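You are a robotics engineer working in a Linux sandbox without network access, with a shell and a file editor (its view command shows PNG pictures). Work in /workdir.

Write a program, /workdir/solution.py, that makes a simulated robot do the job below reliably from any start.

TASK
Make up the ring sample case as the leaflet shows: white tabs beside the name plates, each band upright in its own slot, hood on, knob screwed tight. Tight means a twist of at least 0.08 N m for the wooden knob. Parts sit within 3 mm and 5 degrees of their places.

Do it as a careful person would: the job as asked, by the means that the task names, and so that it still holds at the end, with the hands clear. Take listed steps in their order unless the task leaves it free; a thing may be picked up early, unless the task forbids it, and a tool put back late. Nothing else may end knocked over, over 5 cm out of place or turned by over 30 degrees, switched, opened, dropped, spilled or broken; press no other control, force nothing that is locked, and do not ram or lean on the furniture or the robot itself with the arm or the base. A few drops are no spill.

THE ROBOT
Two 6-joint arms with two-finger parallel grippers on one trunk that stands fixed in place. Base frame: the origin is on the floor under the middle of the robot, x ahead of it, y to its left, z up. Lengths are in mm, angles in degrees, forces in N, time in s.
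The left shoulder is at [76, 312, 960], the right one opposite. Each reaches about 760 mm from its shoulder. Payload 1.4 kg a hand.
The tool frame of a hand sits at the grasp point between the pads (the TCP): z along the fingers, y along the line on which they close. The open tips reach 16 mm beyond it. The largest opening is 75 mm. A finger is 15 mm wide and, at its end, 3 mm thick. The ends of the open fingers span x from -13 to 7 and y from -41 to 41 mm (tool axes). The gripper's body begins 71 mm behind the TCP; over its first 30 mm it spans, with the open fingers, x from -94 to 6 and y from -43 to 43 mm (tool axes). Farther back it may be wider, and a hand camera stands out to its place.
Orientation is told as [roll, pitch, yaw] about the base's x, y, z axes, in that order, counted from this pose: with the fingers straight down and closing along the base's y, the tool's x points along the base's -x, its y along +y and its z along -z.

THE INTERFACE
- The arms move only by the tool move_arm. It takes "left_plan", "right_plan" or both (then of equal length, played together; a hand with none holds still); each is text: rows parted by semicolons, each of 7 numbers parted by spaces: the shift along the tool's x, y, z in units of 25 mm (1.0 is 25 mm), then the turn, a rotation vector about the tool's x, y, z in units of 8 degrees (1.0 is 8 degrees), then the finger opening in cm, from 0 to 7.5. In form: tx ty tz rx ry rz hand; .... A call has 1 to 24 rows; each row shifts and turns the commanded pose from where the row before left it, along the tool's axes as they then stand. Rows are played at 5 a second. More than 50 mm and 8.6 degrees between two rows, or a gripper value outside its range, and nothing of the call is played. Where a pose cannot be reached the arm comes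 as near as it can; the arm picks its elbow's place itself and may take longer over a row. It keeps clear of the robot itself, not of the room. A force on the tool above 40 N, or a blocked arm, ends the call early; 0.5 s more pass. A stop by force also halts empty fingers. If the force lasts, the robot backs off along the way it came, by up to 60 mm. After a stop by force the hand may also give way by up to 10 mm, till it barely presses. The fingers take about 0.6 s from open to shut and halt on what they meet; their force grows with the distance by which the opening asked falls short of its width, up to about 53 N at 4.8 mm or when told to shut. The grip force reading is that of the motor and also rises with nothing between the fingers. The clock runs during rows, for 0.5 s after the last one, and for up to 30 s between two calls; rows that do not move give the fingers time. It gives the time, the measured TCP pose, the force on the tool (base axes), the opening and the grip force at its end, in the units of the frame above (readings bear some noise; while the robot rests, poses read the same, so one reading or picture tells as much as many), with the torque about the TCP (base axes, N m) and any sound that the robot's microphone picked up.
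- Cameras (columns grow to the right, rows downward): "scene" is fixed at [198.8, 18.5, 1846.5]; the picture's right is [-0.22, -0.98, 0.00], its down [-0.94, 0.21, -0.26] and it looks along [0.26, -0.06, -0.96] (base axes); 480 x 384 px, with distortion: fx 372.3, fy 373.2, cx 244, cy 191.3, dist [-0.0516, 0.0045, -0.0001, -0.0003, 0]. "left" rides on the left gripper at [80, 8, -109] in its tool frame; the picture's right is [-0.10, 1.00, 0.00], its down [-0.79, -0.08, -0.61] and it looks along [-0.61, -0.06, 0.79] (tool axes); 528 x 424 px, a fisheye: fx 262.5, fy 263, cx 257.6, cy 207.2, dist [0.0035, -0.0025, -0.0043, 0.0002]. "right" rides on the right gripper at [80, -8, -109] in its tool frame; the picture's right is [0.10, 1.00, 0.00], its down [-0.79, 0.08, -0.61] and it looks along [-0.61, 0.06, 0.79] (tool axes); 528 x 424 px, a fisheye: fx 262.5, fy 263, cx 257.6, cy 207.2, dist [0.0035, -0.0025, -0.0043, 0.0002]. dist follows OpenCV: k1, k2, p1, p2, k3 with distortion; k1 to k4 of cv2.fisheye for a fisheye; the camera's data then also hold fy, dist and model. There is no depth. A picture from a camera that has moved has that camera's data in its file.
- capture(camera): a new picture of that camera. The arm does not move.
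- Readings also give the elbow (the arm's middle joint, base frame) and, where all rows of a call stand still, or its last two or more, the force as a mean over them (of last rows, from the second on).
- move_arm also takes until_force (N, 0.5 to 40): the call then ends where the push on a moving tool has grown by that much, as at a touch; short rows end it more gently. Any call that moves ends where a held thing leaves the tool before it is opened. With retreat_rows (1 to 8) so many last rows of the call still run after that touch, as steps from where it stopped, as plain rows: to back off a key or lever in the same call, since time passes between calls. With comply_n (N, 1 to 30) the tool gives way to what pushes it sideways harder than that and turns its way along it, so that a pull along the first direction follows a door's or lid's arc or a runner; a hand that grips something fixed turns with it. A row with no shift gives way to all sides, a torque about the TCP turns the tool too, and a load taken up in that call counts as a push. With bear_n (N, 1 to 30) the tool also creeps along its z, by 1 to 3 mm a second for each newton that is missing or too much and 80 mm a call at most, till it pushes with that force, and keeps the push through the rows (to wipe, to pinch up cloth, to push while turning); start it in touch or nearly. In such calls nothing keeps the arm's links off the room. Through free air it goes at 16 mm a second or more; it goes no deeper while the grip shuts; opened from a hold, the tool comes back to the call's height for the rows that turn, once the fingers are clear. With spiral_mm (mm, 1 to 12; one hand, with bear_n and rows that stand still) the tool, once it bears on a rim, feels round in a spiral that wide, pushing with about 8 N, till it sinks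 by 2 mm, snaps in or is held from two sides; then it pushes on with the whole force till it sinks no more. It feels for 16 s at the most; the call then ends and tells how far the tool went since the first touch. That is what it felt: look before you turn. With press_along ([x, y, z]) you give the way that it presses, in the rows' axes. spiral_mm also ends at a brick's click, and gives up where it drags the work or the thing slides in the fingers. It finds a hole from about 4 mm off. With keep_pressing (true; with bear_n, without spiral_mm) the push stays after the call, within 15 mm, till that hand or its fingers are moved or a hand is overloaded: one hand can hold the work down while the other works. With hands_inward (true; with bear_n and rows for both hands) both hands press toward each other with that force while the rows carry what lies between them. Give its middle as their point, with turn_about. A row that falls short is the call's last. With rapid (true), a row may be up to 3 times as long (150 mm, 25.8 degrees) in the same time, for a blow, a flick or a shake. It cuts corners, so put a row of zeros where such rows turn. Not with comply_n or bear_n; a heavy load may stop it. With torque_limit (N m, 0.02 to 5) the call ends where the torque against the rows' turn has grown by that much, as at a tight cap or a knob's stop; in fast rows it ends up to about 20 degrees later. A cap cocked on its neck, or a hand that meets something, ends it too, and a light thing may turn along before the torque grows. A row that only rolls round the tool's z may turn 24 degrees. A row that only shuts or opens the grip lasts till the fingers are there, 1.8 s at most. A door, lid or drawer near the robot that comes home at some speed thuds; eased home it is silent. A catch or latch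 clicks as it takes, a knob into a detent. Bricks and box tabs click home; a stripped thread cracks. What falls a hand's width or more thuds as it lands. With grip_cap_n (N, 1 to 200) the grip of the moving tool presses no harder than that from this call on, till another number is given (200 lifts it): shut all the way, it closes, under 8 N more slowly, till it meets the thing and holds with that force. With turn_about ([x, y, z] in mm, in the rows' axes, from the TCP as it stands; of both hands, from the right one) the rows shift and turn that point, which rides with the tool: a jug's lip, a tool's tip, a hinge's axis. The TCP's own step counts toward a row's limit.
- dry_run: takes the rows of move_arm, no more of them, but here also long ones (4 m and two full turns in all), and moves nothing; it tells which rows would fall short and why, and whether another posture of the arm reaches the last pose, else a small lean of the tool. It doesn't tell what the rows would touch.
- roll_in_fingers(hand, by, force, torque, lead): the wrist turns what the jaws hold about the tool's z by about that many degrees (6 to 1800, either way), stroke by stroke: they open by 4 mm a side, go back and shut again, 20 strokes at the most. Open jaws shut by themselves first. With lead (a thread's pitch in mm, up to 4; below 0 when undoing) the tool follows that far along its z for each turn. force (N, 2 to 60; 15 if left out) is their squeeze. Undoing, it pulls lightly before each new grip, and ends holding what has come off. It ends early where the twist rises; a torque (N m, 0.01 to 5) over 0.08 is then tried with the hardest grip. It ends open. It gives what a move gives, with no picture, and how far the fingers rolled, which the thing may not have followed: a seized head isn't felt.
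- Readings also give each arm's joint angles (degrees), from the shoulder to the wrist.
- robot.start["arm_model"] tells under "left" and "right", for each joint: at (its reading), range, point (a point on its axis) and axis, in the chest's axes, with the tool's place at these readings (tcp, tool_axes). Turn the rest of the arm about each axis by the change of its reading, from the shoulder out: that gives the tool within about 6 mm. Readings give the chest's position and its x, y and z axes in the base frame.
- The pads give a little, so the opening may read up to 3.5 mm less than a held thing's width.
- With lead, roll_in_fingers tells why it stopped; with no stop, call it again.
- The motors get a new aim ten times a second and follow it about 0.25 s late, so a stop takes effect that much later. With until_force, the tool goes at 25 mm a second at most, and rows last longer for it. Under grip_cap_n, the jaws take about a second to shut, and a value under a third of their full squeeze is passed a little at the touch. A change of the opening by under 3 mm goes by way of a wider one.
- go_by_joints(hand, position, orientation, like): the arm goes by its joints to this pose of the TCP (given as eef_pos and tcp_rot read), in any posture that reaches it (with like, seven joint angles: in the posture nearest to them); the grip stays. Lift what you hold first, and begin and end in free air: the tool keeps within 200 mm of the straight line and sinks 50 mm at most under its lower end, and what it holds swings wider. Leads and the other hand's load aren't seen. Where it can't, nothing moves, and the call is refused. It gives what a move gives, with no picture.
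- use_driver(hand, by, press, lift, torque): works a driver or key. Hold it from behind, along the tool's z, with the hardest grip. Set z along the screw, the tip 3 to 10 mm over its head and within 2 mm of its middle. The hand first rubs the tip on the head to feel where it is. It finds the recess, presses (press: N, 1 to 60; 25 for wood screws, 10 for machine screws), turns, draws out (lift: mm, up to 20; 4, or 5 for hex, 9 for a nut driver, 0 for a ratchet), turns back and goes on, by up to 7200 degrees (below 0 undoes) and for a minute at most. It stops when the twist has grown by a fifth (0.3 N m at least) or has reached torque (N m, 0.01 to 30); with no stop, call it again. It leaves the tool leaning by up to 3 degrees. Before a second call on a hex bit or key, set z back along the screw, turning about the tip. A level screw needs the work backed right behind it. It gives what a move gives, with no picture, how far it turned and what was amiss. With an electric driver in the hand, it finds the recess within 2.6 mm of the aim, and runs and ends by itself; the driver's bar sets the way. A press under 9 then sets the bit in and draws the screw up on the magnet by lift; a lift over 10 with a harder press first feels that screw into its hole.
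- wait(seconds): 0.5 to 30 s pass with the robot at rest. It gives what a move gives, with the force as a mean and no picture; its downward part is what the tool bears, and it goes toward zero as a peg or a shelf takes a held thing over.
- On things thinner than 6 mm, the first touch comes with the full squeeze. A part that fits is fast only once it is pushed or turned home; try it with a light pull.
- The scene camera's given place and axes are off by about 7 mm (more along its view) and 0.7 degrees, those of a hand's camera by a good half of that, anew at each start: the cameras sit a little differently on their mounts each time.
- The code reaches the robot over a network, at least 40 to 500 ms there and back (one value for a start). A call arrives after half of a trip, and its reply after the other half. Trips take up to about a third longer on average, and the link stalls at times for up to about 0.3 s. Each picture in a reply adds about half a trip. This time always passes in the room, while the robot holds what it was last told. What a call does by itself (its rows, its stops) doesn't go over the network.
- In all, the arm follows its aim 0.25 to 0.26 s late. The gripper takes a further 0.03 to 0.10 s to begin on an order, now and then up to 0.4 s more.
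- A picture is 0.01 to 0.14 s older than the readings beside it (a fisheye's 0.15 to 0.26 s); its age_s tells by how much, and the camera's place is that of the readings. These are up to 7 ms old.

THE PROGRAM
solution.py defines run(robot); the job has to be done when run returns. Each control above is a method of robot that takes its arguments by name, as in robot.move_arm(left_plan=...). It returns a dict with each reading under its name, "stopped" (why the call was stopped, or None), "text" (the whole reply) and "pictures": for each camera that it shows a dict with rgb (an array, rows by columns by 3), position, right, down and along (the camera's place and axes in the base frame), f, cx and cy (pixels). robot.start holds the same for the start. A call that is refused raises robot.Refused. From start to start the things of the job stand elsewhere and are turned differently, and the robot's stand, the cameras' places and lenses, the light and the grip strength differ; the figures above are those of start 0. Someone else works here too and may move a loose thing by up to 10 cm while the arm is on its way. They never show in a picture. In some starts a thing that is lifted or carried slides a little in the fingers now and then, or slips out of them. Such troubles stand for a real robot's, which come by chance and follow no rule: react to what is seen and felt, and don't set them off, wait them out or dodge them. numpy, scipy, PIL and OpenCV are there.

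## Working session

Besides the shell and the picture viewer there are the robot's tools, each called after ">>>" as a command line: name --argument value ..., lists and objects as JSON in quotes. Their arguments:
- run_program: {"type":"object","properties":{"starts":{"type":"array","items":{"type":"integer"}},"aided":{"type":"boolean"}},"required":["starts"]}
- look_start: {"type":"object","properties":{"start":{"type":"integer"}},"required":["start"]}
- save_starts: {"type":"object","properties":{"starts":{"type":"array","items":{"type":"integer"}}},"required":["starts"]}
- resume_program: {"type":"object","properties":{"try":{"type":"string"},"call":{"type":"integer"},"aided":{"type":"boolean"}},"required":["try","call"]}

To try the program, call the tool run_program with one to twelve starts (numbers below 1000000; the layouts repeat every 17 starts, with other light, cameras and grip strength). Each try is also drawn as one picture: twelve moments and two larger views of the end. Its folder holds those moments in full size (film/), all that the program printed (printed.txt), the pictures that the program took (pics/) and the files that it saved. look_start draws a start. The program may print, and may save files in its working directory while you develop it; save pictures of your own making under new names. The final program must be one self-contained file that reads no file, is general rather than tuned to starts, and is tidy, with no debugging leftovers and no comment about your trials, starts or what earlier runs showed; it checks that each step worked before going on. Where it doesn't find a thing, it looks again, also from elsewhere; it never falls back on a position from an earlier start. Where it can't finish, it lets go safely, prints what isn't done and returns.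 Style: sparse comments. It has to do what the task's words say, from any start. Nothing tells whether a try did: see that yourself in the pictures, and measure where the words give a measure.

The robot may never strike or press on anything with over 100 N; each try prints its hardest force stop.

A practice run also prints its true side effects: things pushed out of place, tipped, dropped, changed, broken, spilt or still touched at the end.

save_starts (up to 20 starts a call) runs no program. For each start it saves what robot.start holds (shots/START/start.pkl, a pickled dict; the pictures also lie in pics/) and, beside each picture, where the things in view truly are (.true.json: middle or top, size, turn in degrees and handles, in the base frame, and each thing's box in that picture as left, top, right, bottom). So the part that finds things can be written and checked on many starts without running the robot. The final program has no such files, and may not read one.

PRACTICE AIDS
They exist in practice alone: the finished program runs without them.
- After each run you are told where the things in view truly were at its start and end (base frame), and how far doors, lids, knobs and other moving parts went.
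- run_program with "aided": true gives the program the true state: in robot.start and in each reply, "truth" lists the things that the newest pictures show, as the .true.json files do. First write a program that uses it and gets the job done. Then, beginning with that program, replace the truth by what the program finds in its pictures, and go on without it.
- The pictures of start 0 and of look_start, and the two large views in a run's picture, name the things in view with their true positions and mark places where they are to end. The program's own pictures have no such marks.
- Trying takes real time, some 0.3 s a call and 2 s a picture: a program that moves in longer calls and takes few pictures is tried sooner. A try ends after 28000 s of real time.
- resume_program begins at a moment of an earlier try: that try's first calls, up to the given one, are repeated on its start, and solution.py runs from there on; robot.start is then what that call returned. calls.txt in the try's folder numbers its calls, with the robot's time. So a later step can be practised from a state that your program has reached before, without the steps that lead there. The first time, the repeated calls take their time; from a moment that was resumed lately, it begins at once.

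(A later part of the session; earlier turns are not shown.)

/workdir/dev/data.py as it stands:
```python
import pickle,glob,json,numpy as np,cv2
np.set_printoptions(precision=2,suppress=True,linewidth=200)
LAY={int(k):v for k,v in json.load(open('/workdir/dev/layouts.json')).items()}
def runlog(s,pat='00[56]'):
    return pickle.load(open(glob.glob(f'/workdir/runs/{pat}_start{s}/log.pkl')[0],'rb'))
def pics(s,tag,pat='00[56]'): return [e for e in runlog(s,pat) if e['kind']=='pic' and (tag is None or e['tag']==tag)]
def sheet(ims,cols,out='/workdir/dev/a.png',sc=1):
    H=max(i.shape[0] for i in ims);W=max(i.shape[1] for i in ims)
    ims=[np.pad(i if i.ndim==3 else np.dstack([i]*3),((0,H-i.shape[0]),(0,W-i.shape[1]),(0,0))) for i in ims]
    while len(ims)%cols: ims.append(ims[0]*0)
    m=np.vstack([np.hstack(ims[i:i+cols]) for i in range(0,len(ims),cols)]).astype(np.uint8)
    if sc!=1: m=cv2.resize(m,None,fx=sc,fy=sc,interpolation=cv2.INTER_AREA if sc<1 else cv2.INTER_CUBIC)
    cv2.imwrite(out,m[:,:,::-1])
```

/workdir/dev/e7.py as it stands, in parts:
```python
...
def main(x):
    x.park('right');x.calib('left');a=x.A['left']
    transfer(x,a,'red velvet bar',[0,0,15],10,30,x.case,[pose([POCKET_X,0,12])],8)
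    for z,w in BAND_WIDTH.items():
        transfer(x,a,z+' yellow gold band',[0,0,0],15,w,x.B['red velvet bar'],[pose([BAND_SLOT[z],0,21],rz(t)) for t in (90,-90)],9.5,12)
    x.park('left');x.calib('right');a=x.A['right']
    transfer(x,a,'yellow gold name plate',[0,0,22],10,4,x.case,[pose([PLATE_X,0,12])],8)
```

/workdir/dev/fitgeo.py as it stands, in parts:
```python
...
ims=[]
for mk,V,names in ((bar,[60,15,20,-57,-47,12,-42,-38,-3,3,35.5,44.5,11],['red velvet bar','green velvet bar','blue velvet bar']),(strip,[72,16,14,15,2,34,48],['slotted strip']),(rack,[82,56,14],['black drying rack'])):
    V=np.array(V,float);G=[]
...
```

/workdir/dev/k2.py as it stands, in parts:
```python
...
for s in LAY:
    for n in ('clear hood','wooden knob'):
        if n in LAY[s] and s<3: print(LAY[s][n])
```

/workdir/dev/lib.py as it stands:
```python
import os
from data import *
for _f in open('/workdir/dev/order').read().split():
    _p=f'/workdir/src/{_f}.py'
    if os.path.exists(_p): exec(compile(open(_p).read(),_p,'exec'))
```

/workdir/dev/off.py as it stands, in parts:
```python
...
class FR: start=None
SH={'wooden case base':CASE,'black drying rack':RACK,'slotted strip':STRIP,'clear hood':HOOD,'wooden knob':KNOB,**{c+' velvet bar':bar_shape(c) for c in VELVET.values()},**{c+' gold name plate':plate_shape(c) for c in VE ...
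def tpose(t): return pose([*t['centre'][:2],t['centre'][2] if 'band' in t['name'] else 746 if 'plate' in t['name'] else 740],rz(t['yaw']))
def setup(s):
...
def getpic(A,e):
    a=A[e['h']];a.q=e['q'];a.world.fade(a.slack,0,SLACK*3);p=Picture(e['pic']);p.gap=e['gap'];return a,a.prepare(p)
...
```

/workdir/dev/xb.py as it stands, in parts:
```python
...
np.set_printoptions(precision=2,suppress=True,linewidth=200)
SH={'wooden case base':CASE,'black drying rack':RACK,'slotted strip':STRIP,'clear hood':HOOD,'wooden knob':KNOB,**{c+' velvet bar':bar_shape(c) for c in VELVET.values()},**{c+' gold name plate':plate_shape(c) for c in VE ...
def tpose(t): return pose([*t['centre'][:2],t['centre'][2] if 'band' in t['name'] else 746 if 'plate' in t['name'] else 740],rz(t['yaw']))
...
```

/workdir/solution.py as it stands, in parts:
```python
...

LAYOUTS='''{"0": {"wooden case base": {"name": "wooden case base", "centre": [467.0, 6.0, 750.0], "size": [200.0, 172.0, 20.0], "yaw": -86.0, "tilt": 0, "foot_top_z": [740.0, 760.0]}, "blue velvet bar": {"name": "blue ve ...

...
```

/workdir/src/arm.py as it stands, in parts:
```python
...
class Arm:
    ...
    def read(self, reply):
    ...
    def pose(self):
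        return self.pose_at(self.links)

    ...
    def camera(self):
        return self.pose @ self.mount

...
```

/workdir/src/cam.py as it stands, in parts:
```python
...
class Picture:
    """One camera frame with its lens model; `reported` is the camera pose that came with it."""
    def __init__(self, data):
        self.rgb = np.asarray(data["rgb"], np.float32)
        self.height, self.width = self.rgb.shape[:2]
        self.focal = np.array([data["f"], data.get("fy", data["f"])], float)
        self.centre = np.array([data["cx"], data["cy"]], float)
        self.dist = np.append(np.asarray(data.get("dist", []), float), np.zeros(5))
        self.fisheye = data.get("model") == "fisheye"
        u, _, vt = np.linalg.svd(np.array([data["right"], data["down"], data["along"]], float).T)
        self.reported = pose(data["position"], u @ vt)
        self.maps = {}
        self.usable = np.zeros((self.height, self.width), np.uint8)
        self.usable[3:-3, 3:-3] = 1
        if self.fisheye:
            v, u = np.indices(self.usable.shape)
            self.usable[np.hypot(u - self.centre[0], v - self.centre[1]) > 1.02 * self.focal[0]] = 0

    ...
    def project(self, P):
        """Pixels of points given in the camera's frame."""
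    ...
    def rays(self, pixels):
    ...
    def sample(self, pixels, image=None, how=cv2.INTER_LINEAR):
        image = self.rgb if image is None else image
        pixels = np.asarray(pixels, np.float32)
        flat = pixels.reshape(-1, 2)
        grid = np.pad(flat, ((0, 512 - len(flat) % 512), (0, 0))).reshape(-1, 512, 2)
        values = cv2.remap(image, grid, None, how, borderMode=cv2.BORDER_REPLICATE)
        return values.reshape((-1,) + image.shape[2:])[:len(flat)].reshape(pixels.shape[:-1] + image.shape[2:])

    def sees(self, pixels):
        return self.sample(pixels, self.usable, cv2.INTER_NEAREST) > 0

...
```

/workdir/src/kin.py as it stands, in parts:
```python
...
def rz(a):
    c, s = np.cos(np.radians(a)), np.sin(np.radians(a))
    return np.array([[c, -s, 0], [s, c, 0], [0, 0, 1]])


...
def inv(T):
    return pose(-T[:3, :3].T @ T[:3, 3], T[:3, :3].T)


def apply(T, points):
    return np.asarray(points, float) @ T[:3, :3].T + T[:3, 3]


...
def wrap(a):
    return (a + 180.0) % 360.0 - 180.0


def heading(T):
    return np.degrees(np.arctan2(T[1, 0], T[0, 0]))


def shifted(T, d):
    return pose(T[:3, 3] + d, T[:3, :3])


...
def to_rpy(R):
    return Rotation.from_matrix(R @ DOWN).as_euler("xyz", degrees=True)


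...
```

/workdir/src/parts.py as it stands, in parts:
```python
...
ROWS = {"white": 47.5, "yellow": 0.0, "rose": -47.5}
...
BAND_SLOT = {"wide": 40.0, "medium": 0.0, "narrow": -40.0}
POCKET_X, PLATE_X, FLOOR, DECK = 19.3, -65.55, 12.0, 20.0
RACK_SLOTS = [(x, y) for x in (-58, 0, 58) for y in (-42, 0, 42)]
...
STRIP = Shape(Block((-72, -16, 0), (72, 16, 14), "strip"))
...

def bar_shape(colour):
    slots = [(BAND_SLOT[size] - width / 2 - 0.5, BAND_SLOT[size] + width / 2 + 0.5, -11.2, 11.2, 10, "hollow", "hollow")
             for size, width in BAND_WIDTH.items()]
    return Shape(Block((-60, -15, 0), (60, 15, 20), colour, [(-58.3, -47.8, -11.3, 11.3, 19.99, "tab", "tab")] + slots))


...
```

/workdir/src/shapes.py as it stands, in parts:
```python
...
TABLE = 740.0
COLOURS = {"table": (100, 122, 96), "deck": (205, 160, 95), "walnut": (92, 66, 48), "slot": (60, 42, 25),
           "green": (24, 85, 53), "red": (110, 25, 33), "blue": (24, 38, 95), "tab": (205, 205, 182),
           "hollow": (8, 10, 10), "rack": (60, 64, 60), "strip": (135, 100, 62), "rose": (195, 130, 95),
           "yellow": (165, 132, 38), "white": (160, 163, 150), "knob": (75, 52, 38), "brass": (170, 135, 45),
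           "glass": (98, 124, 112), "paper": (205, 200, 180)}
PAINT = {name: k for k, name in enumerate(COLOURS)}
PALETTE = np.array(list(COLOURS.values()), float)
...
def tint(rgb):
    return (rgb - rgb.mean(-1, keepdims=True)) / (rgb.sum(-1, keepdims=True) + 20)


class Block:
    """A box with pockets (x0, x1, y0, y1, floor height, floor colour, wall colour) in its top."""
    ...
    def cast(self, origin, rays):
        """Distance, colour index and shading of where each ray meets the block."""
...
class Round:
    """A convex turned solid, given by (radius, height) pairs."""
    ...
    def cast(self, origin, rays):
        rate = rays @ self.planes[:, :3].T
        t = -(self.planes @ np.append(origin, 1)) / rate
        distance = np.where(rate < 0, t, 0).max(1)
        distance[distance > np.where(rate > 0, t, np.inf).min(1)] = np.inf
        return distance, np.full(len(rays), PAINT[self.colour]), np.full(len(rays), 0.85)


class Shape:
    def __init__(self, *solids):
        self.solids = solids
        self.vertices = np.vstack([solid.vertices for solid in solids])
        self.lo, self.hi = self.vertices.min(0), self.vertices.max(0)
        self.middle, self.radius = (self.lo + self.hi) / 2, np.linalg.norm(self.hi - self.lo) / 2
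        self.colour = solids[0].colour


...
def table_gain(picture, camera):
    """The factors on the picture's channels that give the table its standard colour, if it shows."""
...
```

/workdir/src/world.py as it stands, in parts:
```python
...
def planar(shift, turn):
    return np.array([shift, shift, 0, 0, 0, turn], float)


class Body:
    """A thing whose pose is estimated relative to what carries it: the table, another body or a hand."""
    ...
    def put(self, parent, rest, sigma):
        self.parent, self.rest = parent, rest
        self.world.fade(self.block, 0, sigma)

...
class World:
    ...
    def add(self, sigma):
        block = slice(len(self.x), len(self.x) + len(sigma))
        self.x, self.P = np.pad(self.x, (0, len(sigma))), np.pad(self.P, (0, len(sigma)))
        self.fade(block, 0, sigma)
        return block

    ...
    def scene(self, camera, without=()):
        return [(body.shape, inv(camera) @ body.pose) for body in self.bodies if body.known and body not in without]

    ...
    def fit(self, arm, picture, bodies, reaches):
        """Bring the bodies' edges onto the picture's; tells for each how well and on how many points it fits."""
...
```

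View /workdir/dev/a.png

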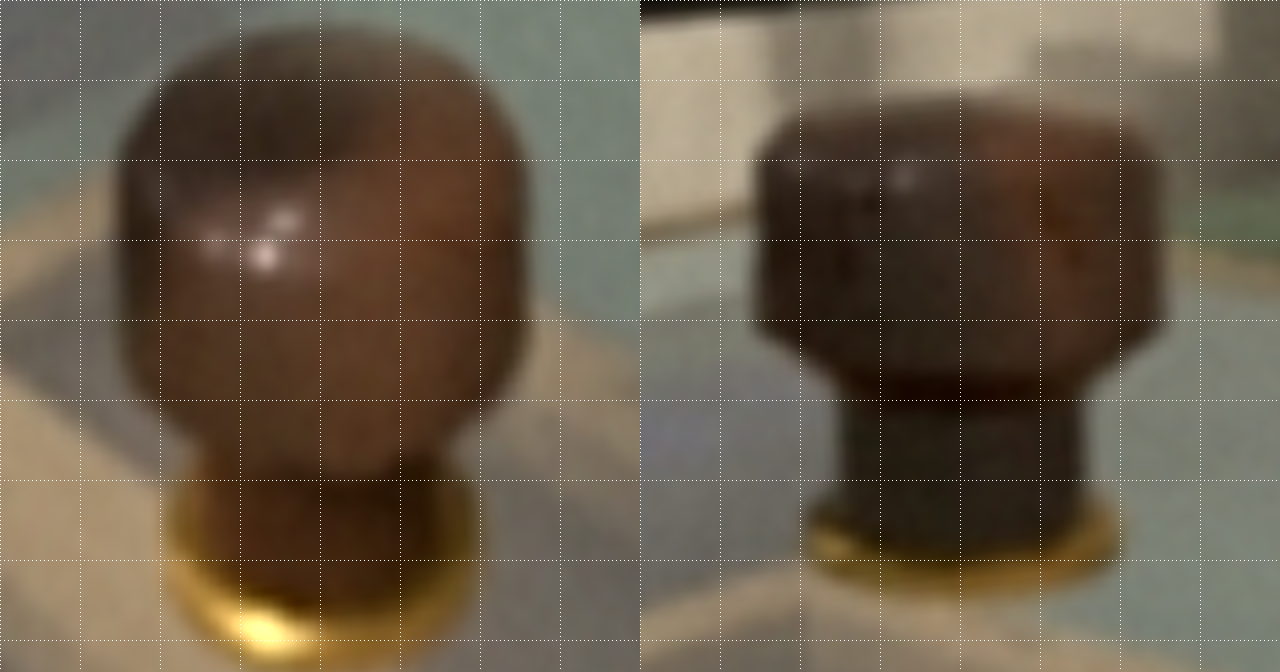

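```bash
cd /workdir/dev && python - <<'E'
s=open('../src/parts.py').read()
i=s.index('HOOD = ');j=s.index('def bar_shape')
s=s[:i]+'''HOOD = Shape(Block((-93, -78, 0), (93, 78, 45.3), "glass"), Round([(10, 46.5), (10, COLLAR)], "brass"),
             Round([(3, COLLAR), (3, 57)], "brass"))
KNOB = Shape(Round([(8, 8), (13, 11.5), (13, 21.3), (12.2, 23), (10.3, 24)], "knob"), Round([(7.8, 0), (7.8, 8)], "knob"))


'''+s[j:]
s=s.replace('POCKET_X, PLATE_X, FLOOR, DECK = 19.3, -65.55, 12.0, 20.0','POCKET_X, PLATE_X, FLOOR, DECK, COLLAR = 19.3, -65.55, 12.0, 20.0, 48.5')
open('../src/parts.py','w').write(s)
from lib import *
e=pics(20,None);print([(p['tag'],p.get('h')) for p in e],e[0].keys())
print({s:[n for n in ('black drying rack','slotted strip','clear hood','wooden knob') if n not in LAY[s]] for s in LAY})
print(LAY[0]['green velvet bar'])
ims=[]
for s in range(17,29):
    p=Picture(pics(s,'scene')[0]['pic']);g=table_gain(p,p.reported)
    x,y=np.meshgrid(np.arange(900,100,-2.5),np.arange(720,-720,-2.5),indexing='ij')
    ims.append(np.clip(p.sample(p.project(apply(inv(p.reported),np.stack([x,y,0*x+750],-1))))*g,0,255))
sheet(ims,3)
E
```

```text
[('scene', 'left'), ('survey', 'left'), ('survey', 'left'), ('survey', 'left'), ('case', 'left'), ('case', 'left'), ('case', 'left'), ('case', 'left'), ('case', 'left'), ('case', 'left'), ('survey', 'right'), ('survey', 'right'), ('survey', 'right'), ('case', 'right'), ('case', 'right'), ('case', 'right'), ('case', 'right'), ('case', 'right'), ('case', 'right')] dict_keys(['kind', 'tag', 'h', 'cam', 'T', 'q', 'qc', 'gap', 'pic', 'truth'])
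{0: [], 1: ['slotted strip'], 2: [], 3: ['slotted strip'], 4: [], 5: ['slotted strip', 'clear hood', 'wooden knob'], 6: ['slotted strip'], 7: ['slotted strip', 'clear hood', 'wooden knob'], 8: [], 9: [], 10: ['slotted strip'], 11: ['slotted strip'], 12: ['slotted strip', 'wooden knob'], 13: ['slotted strip'], 14: ['slotted strip'], 15: [], 16: ['slotted strip']}
{'name': 'green velvet bar', 'centre': [750.0, 341.0, 750.0], 'size': [120.0, 30.0, 20.0], 'yaw': 106.0, 'tilt': 0, 'foot_top_z': [740.0, 760.0]}
```

View /workdir/dev/a.png

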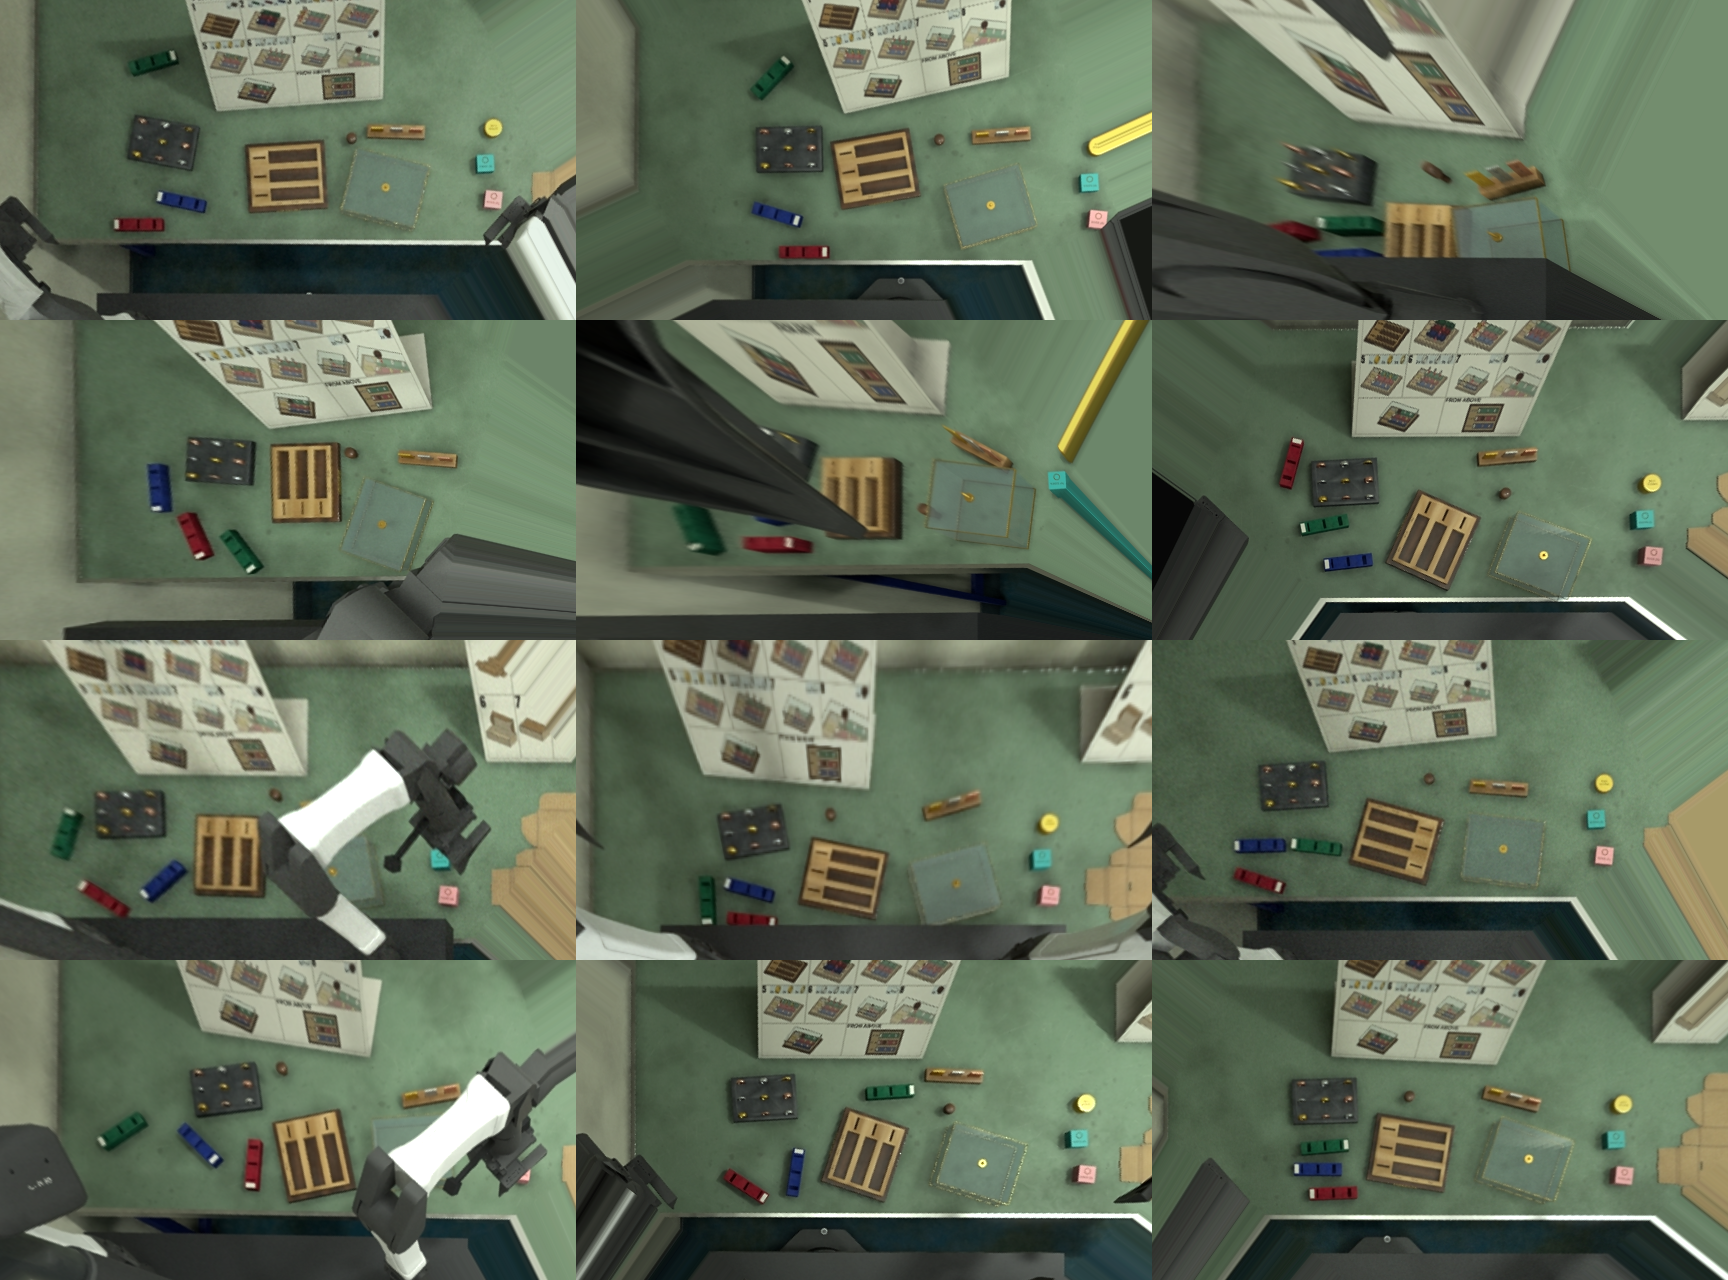

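```bash
cd /workdir/dev && cat > s1.py <<'E'
from off import *
ims=[]
for s in (17,23,26):
    W,A,B=setup(s)
    for e in pics(s,'survey'):
        a,p=getpic(A,e)
        x,y=np.meshgrid(np.arange(900,100,-3),np.arange(720,-720,-3),indexing='ij')
        px=p.project(apply(inv(a.camera),np.stack([x,y,0*x+750],-1)))
        ims.append(np.clip(p.sample(px)*p.sees(px)[...,None],0,255))
        if s==17: print(e['T'][:3,3],to_rpy(e['T'][:3,:3]),e['gap'])
sheet(ims,3)
E
python s1.py
```

```text
[308.1 400.6 979.7] [ 0.4 -8.7 11.5] 0.0
[312.4 228.4 979.6] [-0.8 -9.4 -1.4] 0.0
[286.8  82.7 977.3] [ -0.7  -9.7 -15.9] 74.5
[ 308.3 -401.   980.9] [ -0.3  -9.2 -11.6] 0.0
[ 313.9 -229.3  978.1] [ 0.6 -9.2  1.2] 0.0
[289.4 -80.1 977.9] [  1.1 -10.1  15.8] 74.9
```

View /workdir/dev/a.png

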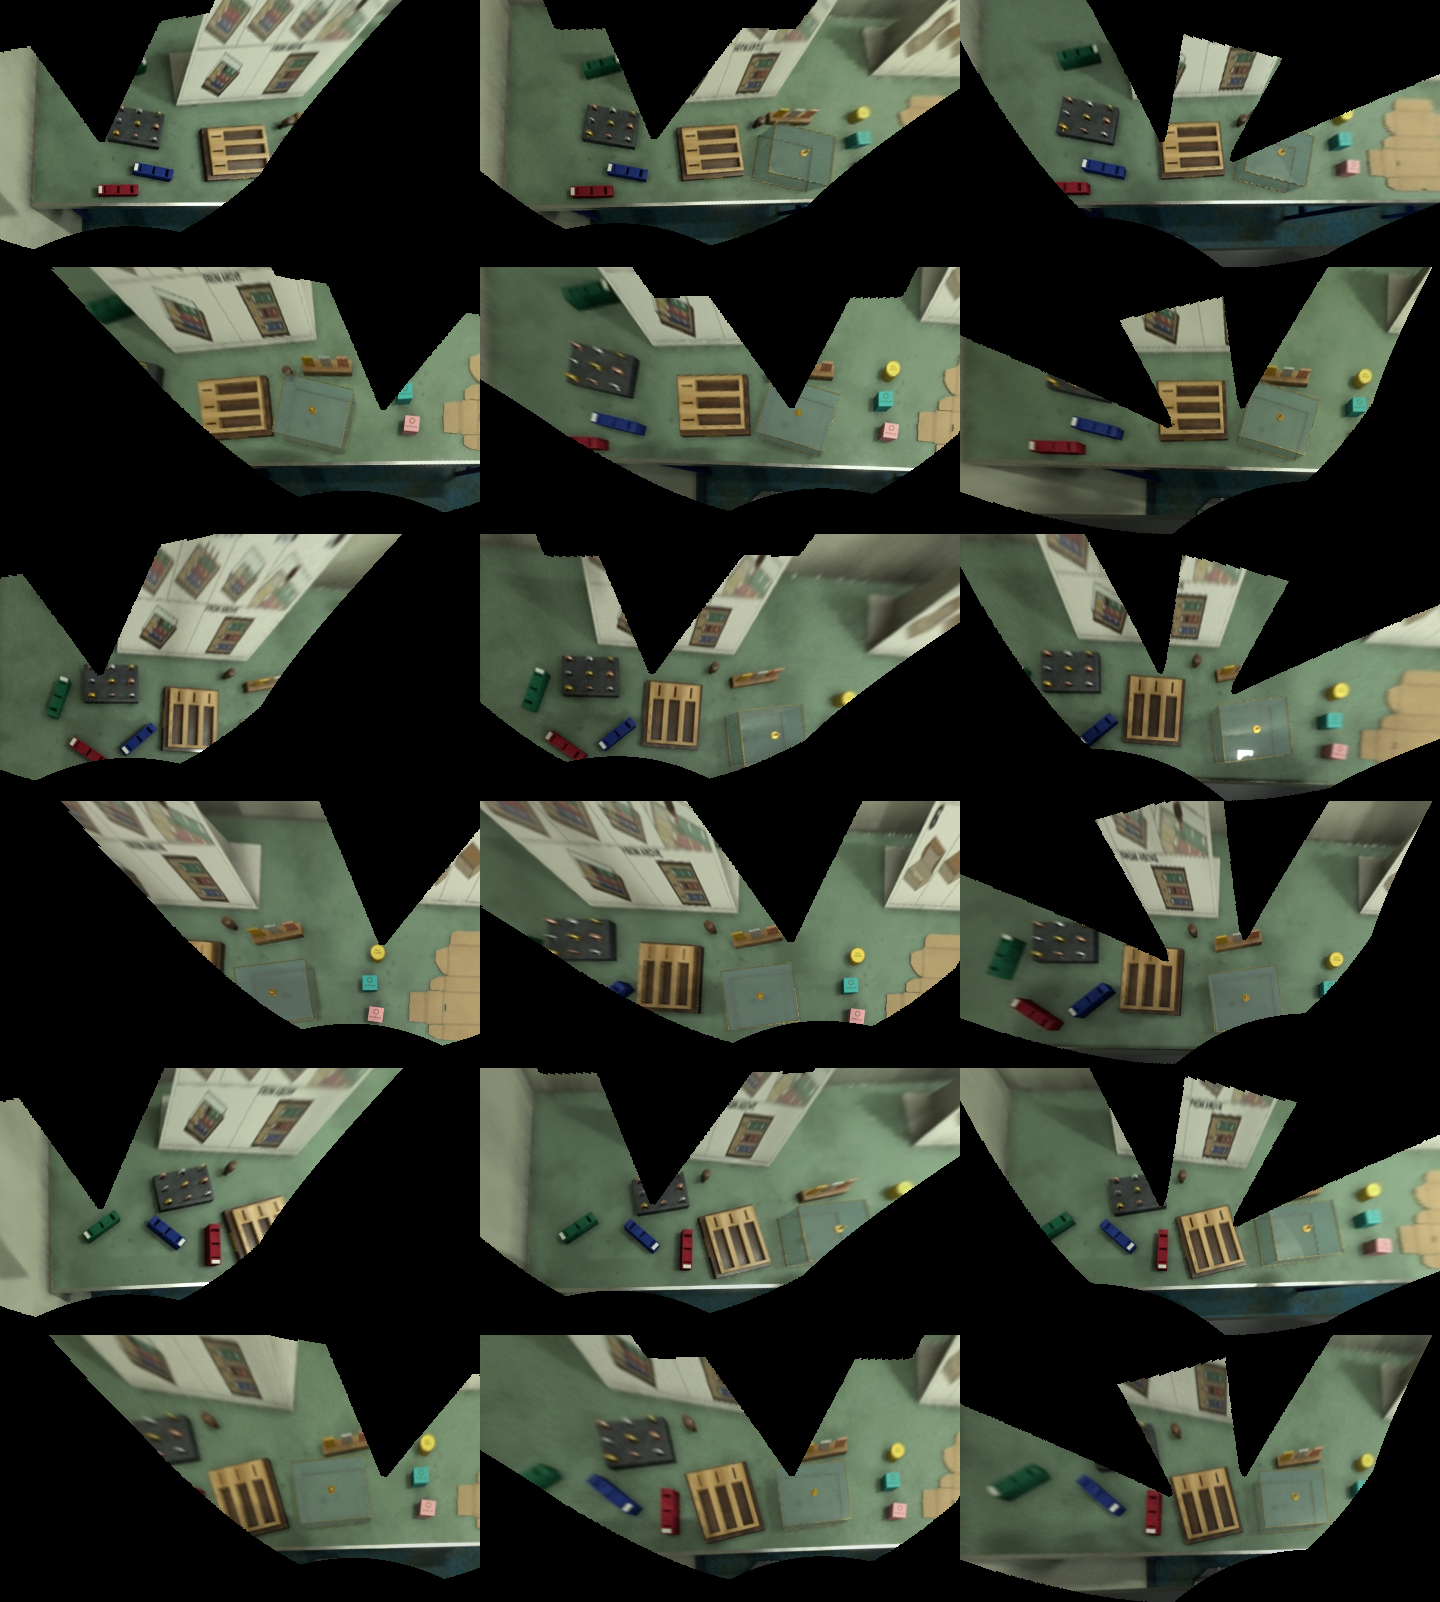

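```bash
cd /workdir/dev && cat > s2.py <<'E'
from off import *
import collections
D=collections.defaultdict(list)
for s in range(17,34):
    W,A,B=setup(s)
    es=pics(s,'survey')
    for e in [es[i] for i in (2,1,0,5,4,3)]:
        a,p=getpic(A,e)
        near=[b for b in B.values() if np.linalg.norm((b.middle-a.camera[:3,3])[:2])<380 and 'band' not in b.name]
        r=W.fit(a,p,near,(24,12,6,3))
        v,u=np.indices(p.usable.shape);rays=p.rays(np.stack([u,v],-1).reshape(-1,2))
        _,paint,col=cast(W.scene(a.camera),rays,False);paint=paint.reshape(u.shape)
        ok={so.colour for b in near if r[b][0]>.35 and r[b][1]>15 for so in b.shape.solids}
        if {'red','blue'}<=ok: ok.add('tab')
        for c in ok:
            m=(paint==PAINT[c])&(p.usable>0)
            if c not in ('knob','brass','rose','white','yellow'): m&=(col[:,0]>=PALETTE[PAINT[c]][0]-.1).reshape(u.shape)
            m=cv2.erode(m.astype(np.uint8),np.ones((3,3)))>0
            if m.sum()>10: D[c].append(np.median(p.rgb[m],0))
for c,v in D.items():
    v=np.array(v);t=tint(v);L=np.log(v.sum(1)+20)
    print(c,len(v),np.median(v,0).round(),COLOURS[c],'tint',100*np.median(t,0),'sd',100*t.std(0),'light',np.percentile(L-np.median(L),[2,10,90,98]))
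E
time OMP_NUM_THREADS=1 python s2.py
```

```text
blue 51 [27. 42. 95.] (24, 38, 95) tint [-14.9   -6.58  21.55] sd [0.46 0.31 0.59] light [-0.28 -0.18  0.15  0.24]
walnut 63 [69. 57. 40.] (92, 66, 48) tint [ 7.62  0.31 -7.89] sd [1.95 0.27 1.79] light [-0.25 -0.22  0.24  0.38]
tab 38 [200. 204. 181.] (205, 205, 182) tint [ 0.54  1.66 -2.18] sd [0.27 0.18 0.29] light [-0.18 -0.12  0.14  0.18]
red 46 [104.  26.  32.] (110, 25, 33) tint [ 27.75 -15.8  -12.03] sd [1.52 0.84 0.78] light [-0.42 -0.23  0.13  0.2 ]
deck 63 [170. 142.  89.] (205, 160, 95) tint [  8.63   1.94 -10.6 ] sd [0.76 0.22 0.81] light [-0.19 -0.15  0.13  0.16]
rack 36 [53. 57. 53.] (60, 64, 60) tint [-0.98  1.46 -0.49] sd [0.2  0.16 0.23] light [-0.13 -0.08  0.14  0.16]
brass 45 [137. 114.  47.] (170, 135, 45) tint [ 11.72   4.8  -16.47] sd [1.34 0.3  1.37] light [-0.21 -0.17  0.45  0.61]
glass 45 [102. 122. 104.] (98, 124, 112) tint [-2.25  3.42 -1.15] sd [0.15 0.24 0.25] light [-0.1  -0.08  0.1   0.15]
rose 29 [103.  67.  42.] (195, 130, 95) tint [ 13.88  -1.42 -12.36] sd [0.81 0.37 0.74] light [-0.21 -0.13  0.12  0.15]
strip 8 [117.  91.  54.] (135, 100, 62) tint [ 10.11   1.36 -11.46] sd [0.4  0.24 0.58] light [-0.15 -0.09  0.15  0.2 ]
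knob 28 [75. 60. 41.] (75, 52, 38) tint [ 8.42  0.42 -8.9 ] sd [1.04 0.37 0.83] light [-0.23 -0.06  0.07  0.15]
yellow 28 [95. 71. 17.] (165, 132, 38) tint [ 16.71   5.01 -22.03] sd [1.23 0.47 1.38] light [-0.16 -0.14  0.13  0.18]
green 44 [25. 78. 51.] (24, 85, 53) tint [-15.06  15.32  -0.34] sd [0.5  0.45 0.32] light [-0.28 -0.18  0.14  0.17]
white 3 [98. 94. 75.] (160, 163, 150) tint [ 3.2   1.69 -4.84] sd [1.21 0.03 1.22] light [-0.29 -0.25  0.06  0.07]
real	0m24.290s
user	0m23.849s
sys	0m0.448s
```

```bash
cd /workdir && cat > src/find.py <<'E'


# ---------------------------------------------------------- finding things

def likeness(rgb, standard):
    """How much colours look like the standard ones, from 0 to 1."""
    hue = tint(standard)
    strength = np.linalg.norm(hue, axis=-1)
    off = tint(rgb) - hue
    along = np.sum(off * hue, -1) / strength
    across = np.sum(off ** 2, -1) - along ** 2
    light = np.log((rgb.sum(-1) + 20) / (standard.sum(-1) + 20)) + 0.15
    distance = (along / (0.01 + 0.3 * strength)) ** 2 + across / (0.009 + 0.11 * strength) ** 2 + (light / 0.65) ** 2
    return 1 / (1 + distance ** 2)


def search(picture, camera, scene, shape, stances, span):
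    """The best match, as (score, pose), of a shape in one of the stances moved level by up to `span` mm."""
    step = np.clip(shape.radius / 20, 1.5, 4.0)
    half, play = int(shape.radius / step + 7), 8
    count = int(span / step) + half + play
    x, y = np.meshgrid(*[step * np.arange(-count, count + 1)] * 2, indexing="ij")
    cells = apply(stances[0], shape.middle) + np.stack([x, y, 0 * x], -1)
    rays = apply(inv(camera), cells)
    rays /= np.linalg.norm(rays, axis=2, keepdims=True)
    pixels = picture.project(rays)
    rgb, seen = picture.sample(pixels, cv2.GaussianBlur(picture.rgb, (0, 0), 0.8)), picture.sees(pixels)
    expected = likeness(rgb, PALETTE[cast(scene, rays.reshape(-1, 3), through_glass=False)[1]].reshape(rgb.shape))
    maps = {0: expected}

    def evidence(paint):
        if paint not in maps:
            maps[paint] = likeness(rgb, PALETTE[paint]) * (1 - 0.8 * expected ** 2)
        return ((1.7 * maps[paint] - 0.7) * seen).astype(np.float32)

    def match(T, i, j):
        paint = cast([(shape, inv(camera) @ T)], rays[i - half:i + half + 1, j - half:j + half + 1].reshape(-1, 3),
                     through_glass=False)[1].reshape(2 * half + 1, -1)
        away = ndimage.distance_transform_cdt(paint == 0)
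        paint[(away == 1) | (away > 3) | (paint == PAINT["hollow"])] = -1
        score, total, reach = 0, 0, half + play
        for k, cover in zip(*np.unique(paint[paint >= 0], return_counts=True)):
            planes[k] = planes[k] if k in planes else evidence(k)
            around = planes[k][i - reach:i + reach + 1, j - reach:j + reach + 1]
            score = score + cv2.matchTemplate(around, np.float32(paint == k), cv2.TM_CCORR) * cover ** -0.65
            total += cover ** 0.35
        shift = step * (np.array(np.unravel_index(score.argmax(), score.shape)) - play)
        return score.max() / total, shifted(T, np.append(shift, 0))

    planes, own = {}, evidence(PAINT[shape.colour]) - 0.5 * ~seen
    size = np.sqrt(np.prod(np.sort(shape.hi - shape.lo)[1:])) / step / 3
    blobs = ndimage.gaussian_filter(own, size) - 0.7 * ndimage.gaussian_filter(own, 2.2 * size)
    blobs[np.hypot(x, y) > span] = -np.inf
    tops = np.argwhere(np.isfinite(blobs) & (blobs == ndimage.maximum_filter(blobs, play)))
    tops = tops[np.argsort(-blobs[tuple(tops.T)])[:3]]
    score, T = max((match(shifted(T, (cells[i, j] - apply(T, shape.middle)) * [1, 1, 0]), i, j)
                    for i, j in tops for T in stances), key=lambda found: found[0])
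    return score, T
E
python - <<'E'
s=open('src/shapes.py').read()
s=s.replace('"deck": (205, 160, 95), "walnut": (92, 66, 48), "slot": (60, 42, 25)','"deck": (180, 150, 94), "walnut": (76, 62, 43), "slot": (56, 44, 26)').replace('"rack": (60, 64, 60), "strip": (135, 100, 62)','"rack": (55, 59, 55), "strip": (128, 99, 58)').replace('"knob": (75, 52, 38), "brass": (170, 135, 45)','"knob": (76, 58, 40), "brass": (165, 136, 52)').replace('"glass": (98, 124, 112)','"glass": (104, 124, 108)')
s=s.replace("self.colour = solids[0].colour","self.colour = solids[0].colour")
open('src/shapes.py','w').write(s)
s=open('src/parts.py').read()
i=s.index('CASE = ');j=s.index('RACK = ')
s=s[:i]+'''CASE = Shape(Block((-90, -75, FLOOR), (90, 75, DECK), "deck",
                   [(POCKET_X - 61.2, POCKET_X + 61.2, y - 16, y + 16, FLOOR, "walnut", "deck") for y in ROWS.values()]
                   + [(PLATE_X - 15.7, PLATE_X + 15.7, y - 2.6, y + 2.6, FLOOR, "slot", "slot") for y in ROWS.values()]),
             Block((-100, -86, 0), (100, 86, FLOOR), "walnut"))
'''+s[j:]
open('src/parts.py','w').write(s)
s=open('src/cam.py').read().replace("        self.maps = {}\n","");open('src/cam.py','w').write(s)
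E
cd dev; cat > s3.py <<'E'
from off import *
import collections,sys
D=collections.defaultdict(list)
names=['wooden case base','black drying rack','green velvet bar','red velvet bar','blue velvet bar','clear hood','slotted strip','wooden knob']
for s in map(int,sys.argv[1:]):
    W,A,B=setup(s)
    if 'slotted strip' not in B:
        B['slotted strip']=b=Body(W,'slotted strip',STRIP);b.put(None,shifted(B['white gold name plate'].pose,[0,0,-6]),planar(1,1))
    es=pics(s,'survey')
    for i in (2,1,0,5,4,3):
        a,p=getpic(A,es[i])
        near=[b for b in B.values() if np.linalg.norm((b.middle-a.camera[:3,3])[:2])<380 and 'band' not in b.name]
        r=W.fit(a,p,near,(24,12,6,3))
        for k,n in enumerate(names):
            if n not in B: continue
            b=B[n];turns=[0] if 'knob' in n else range(0,360 if 'bar' in n or 'case' in n else 180,10)
            sc=[(B[m].shape,inv(a.camera)@B[m].pose) for m in names[:k] if m in B]
            t=time.time();score,T=search(p,a.camera,sc,b.shape,[pose([a.camera[0,3]+150,a.camera[1,3],740],rz(y)) for y in turns],400)
            vis=p.sees(p.project(apply(inv(a.camera)@b.pose,np.random.uniform(b.shape.lo,b.shape.hi,(200,3))))).mean()
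            dy=wrap((heading(T)-heading(b.pose))*(1 if len(turns)>20 else 2))/(1 if len(turns)>20 else 2)*(len(turns)>1)
            D[n].append((s,i,score,np.linalg.norm(T[:2,3]-b.pose[:2,3]),dy,vis,np.linalg.norm((b.middle-a.camera[:3,3])[:2]),time.time()-t))
for n,v in D.items():
    v=np.array(v);good=(v[:,3]<12)&(abs(v[:,4])<11);vis=(v[:,5]>.8)&(v[:,6]<400)
    print(n,'t',v[:,7].mean().round(2),'good',np.percentile(v[good&vis,2],[0,10,50]),'bad',np.sort(v[~good,2])[::-1][:5],'missed',(vis&~good).sum(),'of',vis.sum())
    for r in v[(vis&~good)|(~good&(v[:,2]>.25))][:4]: print('    ',r)
E
(OMP_NUM_THREADS=1 python s3.py 17 18 19 20 21 22 > /tmp/a.txt &  OMP_NUM_THREADS=1 python s3.py 23 24 25 26 27 28 >/tmp/b.txt; wait; cat /tmp/a.txt /tmp/b.txt)
```

```text
wooden case base t 0.54 good [0.36 0.46 0.57] bad [0.51 0.42 0.4  0.36 0.18] missed 3 of 24
     [ 17.     5.     0.42   2.9  176.23   0.95 297.65   0.52]
     [ 17.     3.     0.4    4.85 176.28   0.97 470.66   0.58]
     [ 19.     1.     0.13  15.23   1.97   0.86 246.69   0.52]
     [ 19.     5.     0.36  19.74   1.96   1.   162.86   0.59]
black drying rack t 0.14 good [0.38 0.38 0.51] bad [0.3  0.23 0.21 0.18 0.18] missed 0 of 9
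     [ 19.     5.     0.3   39.6   -3.82   0.87 450.44   0.14]
green velvet bar t 0.28 good [0.32 0.36 0.44] bad [0.22 0.21 0.2  0.2  0.2 ] missed 1 of 14
     [ 19.     5.     0.22 175.07 -61.32   1.   333.9    0.27]
red velvet bar t 0.28 good [0.19 0.37 0.49] bad [0.22 0.2  0.2  0.2  0.19] missed 0 of 18
blue velvet bar t 0.28 good [0.22 0.36 0.47] bad [0.22 0.2  0.2  0.19 0.19] missed 1 of 20
     [ 19.     5.     0.22 255.68 115.95   1.   329.63   0.28]
clear hood t 0.35 good [0.28 0.41 0.5 ] bad [0.14 0.14 0.13 0.12 0.11] missed 1 of 15
     [ 17.     5.     0.05 349.04  73.93   0.99 257.59   0.35]
slotted strip t 0.13 good [0.34 0.37 0.44] bad [0.4  0.4  0.39 0.36 0.33] missed 4 of 10
     [ 17.     2.     0.26 294.46  21.     0.02 557.02   0.13]
     [ 17.     5.     0.32 281.64   1.     0.99 406.18   0.13]
     [ 17.     4.     0.4  295.75   0.93   0.36 361.33   0.17]
     [ 17.     3.     0.3  267.33  -9.07   1.   386.21   0.15]
wooden knob t 0.29 good [0.45 0.47 0.52] bad [0.46 0.45 0.43 0.43 0.41] missed 6 of 9
     [ 17.     2.     0.33 231.85   0.     1.   468.39   0.33]
     [ 17.     5.     0.41 218.36   0.     0.   361.47   0.33]
     [ 17.     4.     0.46 176.29   0.     0.07 352.43   0.3 ]
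     [ 17.     3.     0.4  172.41   0.     1.   418.25   0.27]
wooden case base t 0.54 good [0.35 0.37 0.54] bad [0.56 0.55 0.54 0.53 0.53] missed 8 of 27
     [  23.      4.      0.53    4.   -178.16    1.    400.45    0.53]
     [ 25.     0.     0.36   5.84 175.65   1.   352.29   0.71]
     [  26.      1.      0.22    7.72 -172.58    1.    348.01    0.56]
     [ 26.     5.     0.54  43.95  -2.6    0.99 207.83   0.57]
black drying rack t 0.14 good [0.46 0.47 0.51] bad [0.47 0.42 0.2  0.18 0.17] missed 1 of 10
     [ 28.     2.     0.47  42.92  -2.     1.   398.29   0.13]
     [ 28.     1.     0.42  40.22  -1.97   0.76 351.35   0.13]
green velvet bar t 0.28 good [0.37 0.43 0.47] bad [0.35 0.34 0.32 0.29 0.21] missed 2 of 10
     [ 25.     5.     0.29  13.85 176.31   1.   464.35   0.28]
     [ 27.     2.     0.32  36.86   6.     1.   413.69   0.28]
     [ 28.     2.     0.34  34.21  -5.02   1.   296.19   0.26]
     [ 28.     1.     0.35  34.81  -5.02   1.   236.09   0.25]
red velvet bar t 0.27 good [0.27 0.35 0.45] bad [0.58 0.49 0.49 0.46 0.32] missed 5 of 15
     [ 26.     5.     0.49  57.38   4.14   0.93 266.28   0.29]
     [ 26.     4.     0.32  63.94   4.15   1.   344.39   0.28]
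     [ 27.     2.     0.49  35.93   2.8    1.   252.07   0.27]
     [ 28.     2.     0.46  37.67  -2.03   1.   191.29   0.25]
blue velvet bar t 0.28 good [0.26 0.3  0.41] bad [0.39 0.26 0.26 0.25 0.23] missed 3 of 18
     [ 26.     5.     0.26  71.28   3.76   1.   400.87   0.29]
     [ 27.     2.     0.39  25.25   7.91   1.   195.53   0.27]
     [ 28.     2.     0.25  31.03  -0.04   1.   261.44   0.26]
     [ 28.     1.     0.26  34.49  -0.09   1.   183.24   0.26]
clear hood t 0.35 good [0.33 0.37 0.48] bad [0.41 0.4  0.34 0.19 0.15] missed 3 of 17
     [ 26.     5.     0.34  42.02   4.66   0.99 281.87   0.36]
     [ 26.     4.     0.41  40.7    4.43   0.99 197.27   0.35]
     [ 26.     3.     0.11  34.61  -5.7    0.99 184.61   0.36]
     [ 28.     2.     0.4   54.3   -2.     0.69 395.9    0.33]
slotted strip t 0.13 good [0.41 0.44 0.48] bad [0.4  0.4  0.39 0.39 0.34] missed 1 of 8
     [ 23.     2.     0.29 315.44  76.88   0.52 378.42   0.12]
     [ 25.     5.     0.34 265.58 -15.86   0.63 322.85   0.14]
     [ 25.     4.     0.4  267.32 -15.81   0.56 322.85   0.14]
     [ 26.     4.     0.33 420.37  88.93   1.   348.49   0.13]
wooden knob t 0.29 good [0.37 0.38 0.44] bad [0.5  0.46 0.45 0.44 0.42] missed 5 of 8
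     [ 23.     2.     0.31 311.13  -0.     1.   332.05   0.34]
     [ 23.     1.     0.33 309.88  -0.     1.   372.7    0.28]
     [ 23.     0.     0.26 309.73  -0.     1.   478.43   0.26]
     [ 25.     2.     0.4  240.25  -0.     1.   364.42   0.31]
```

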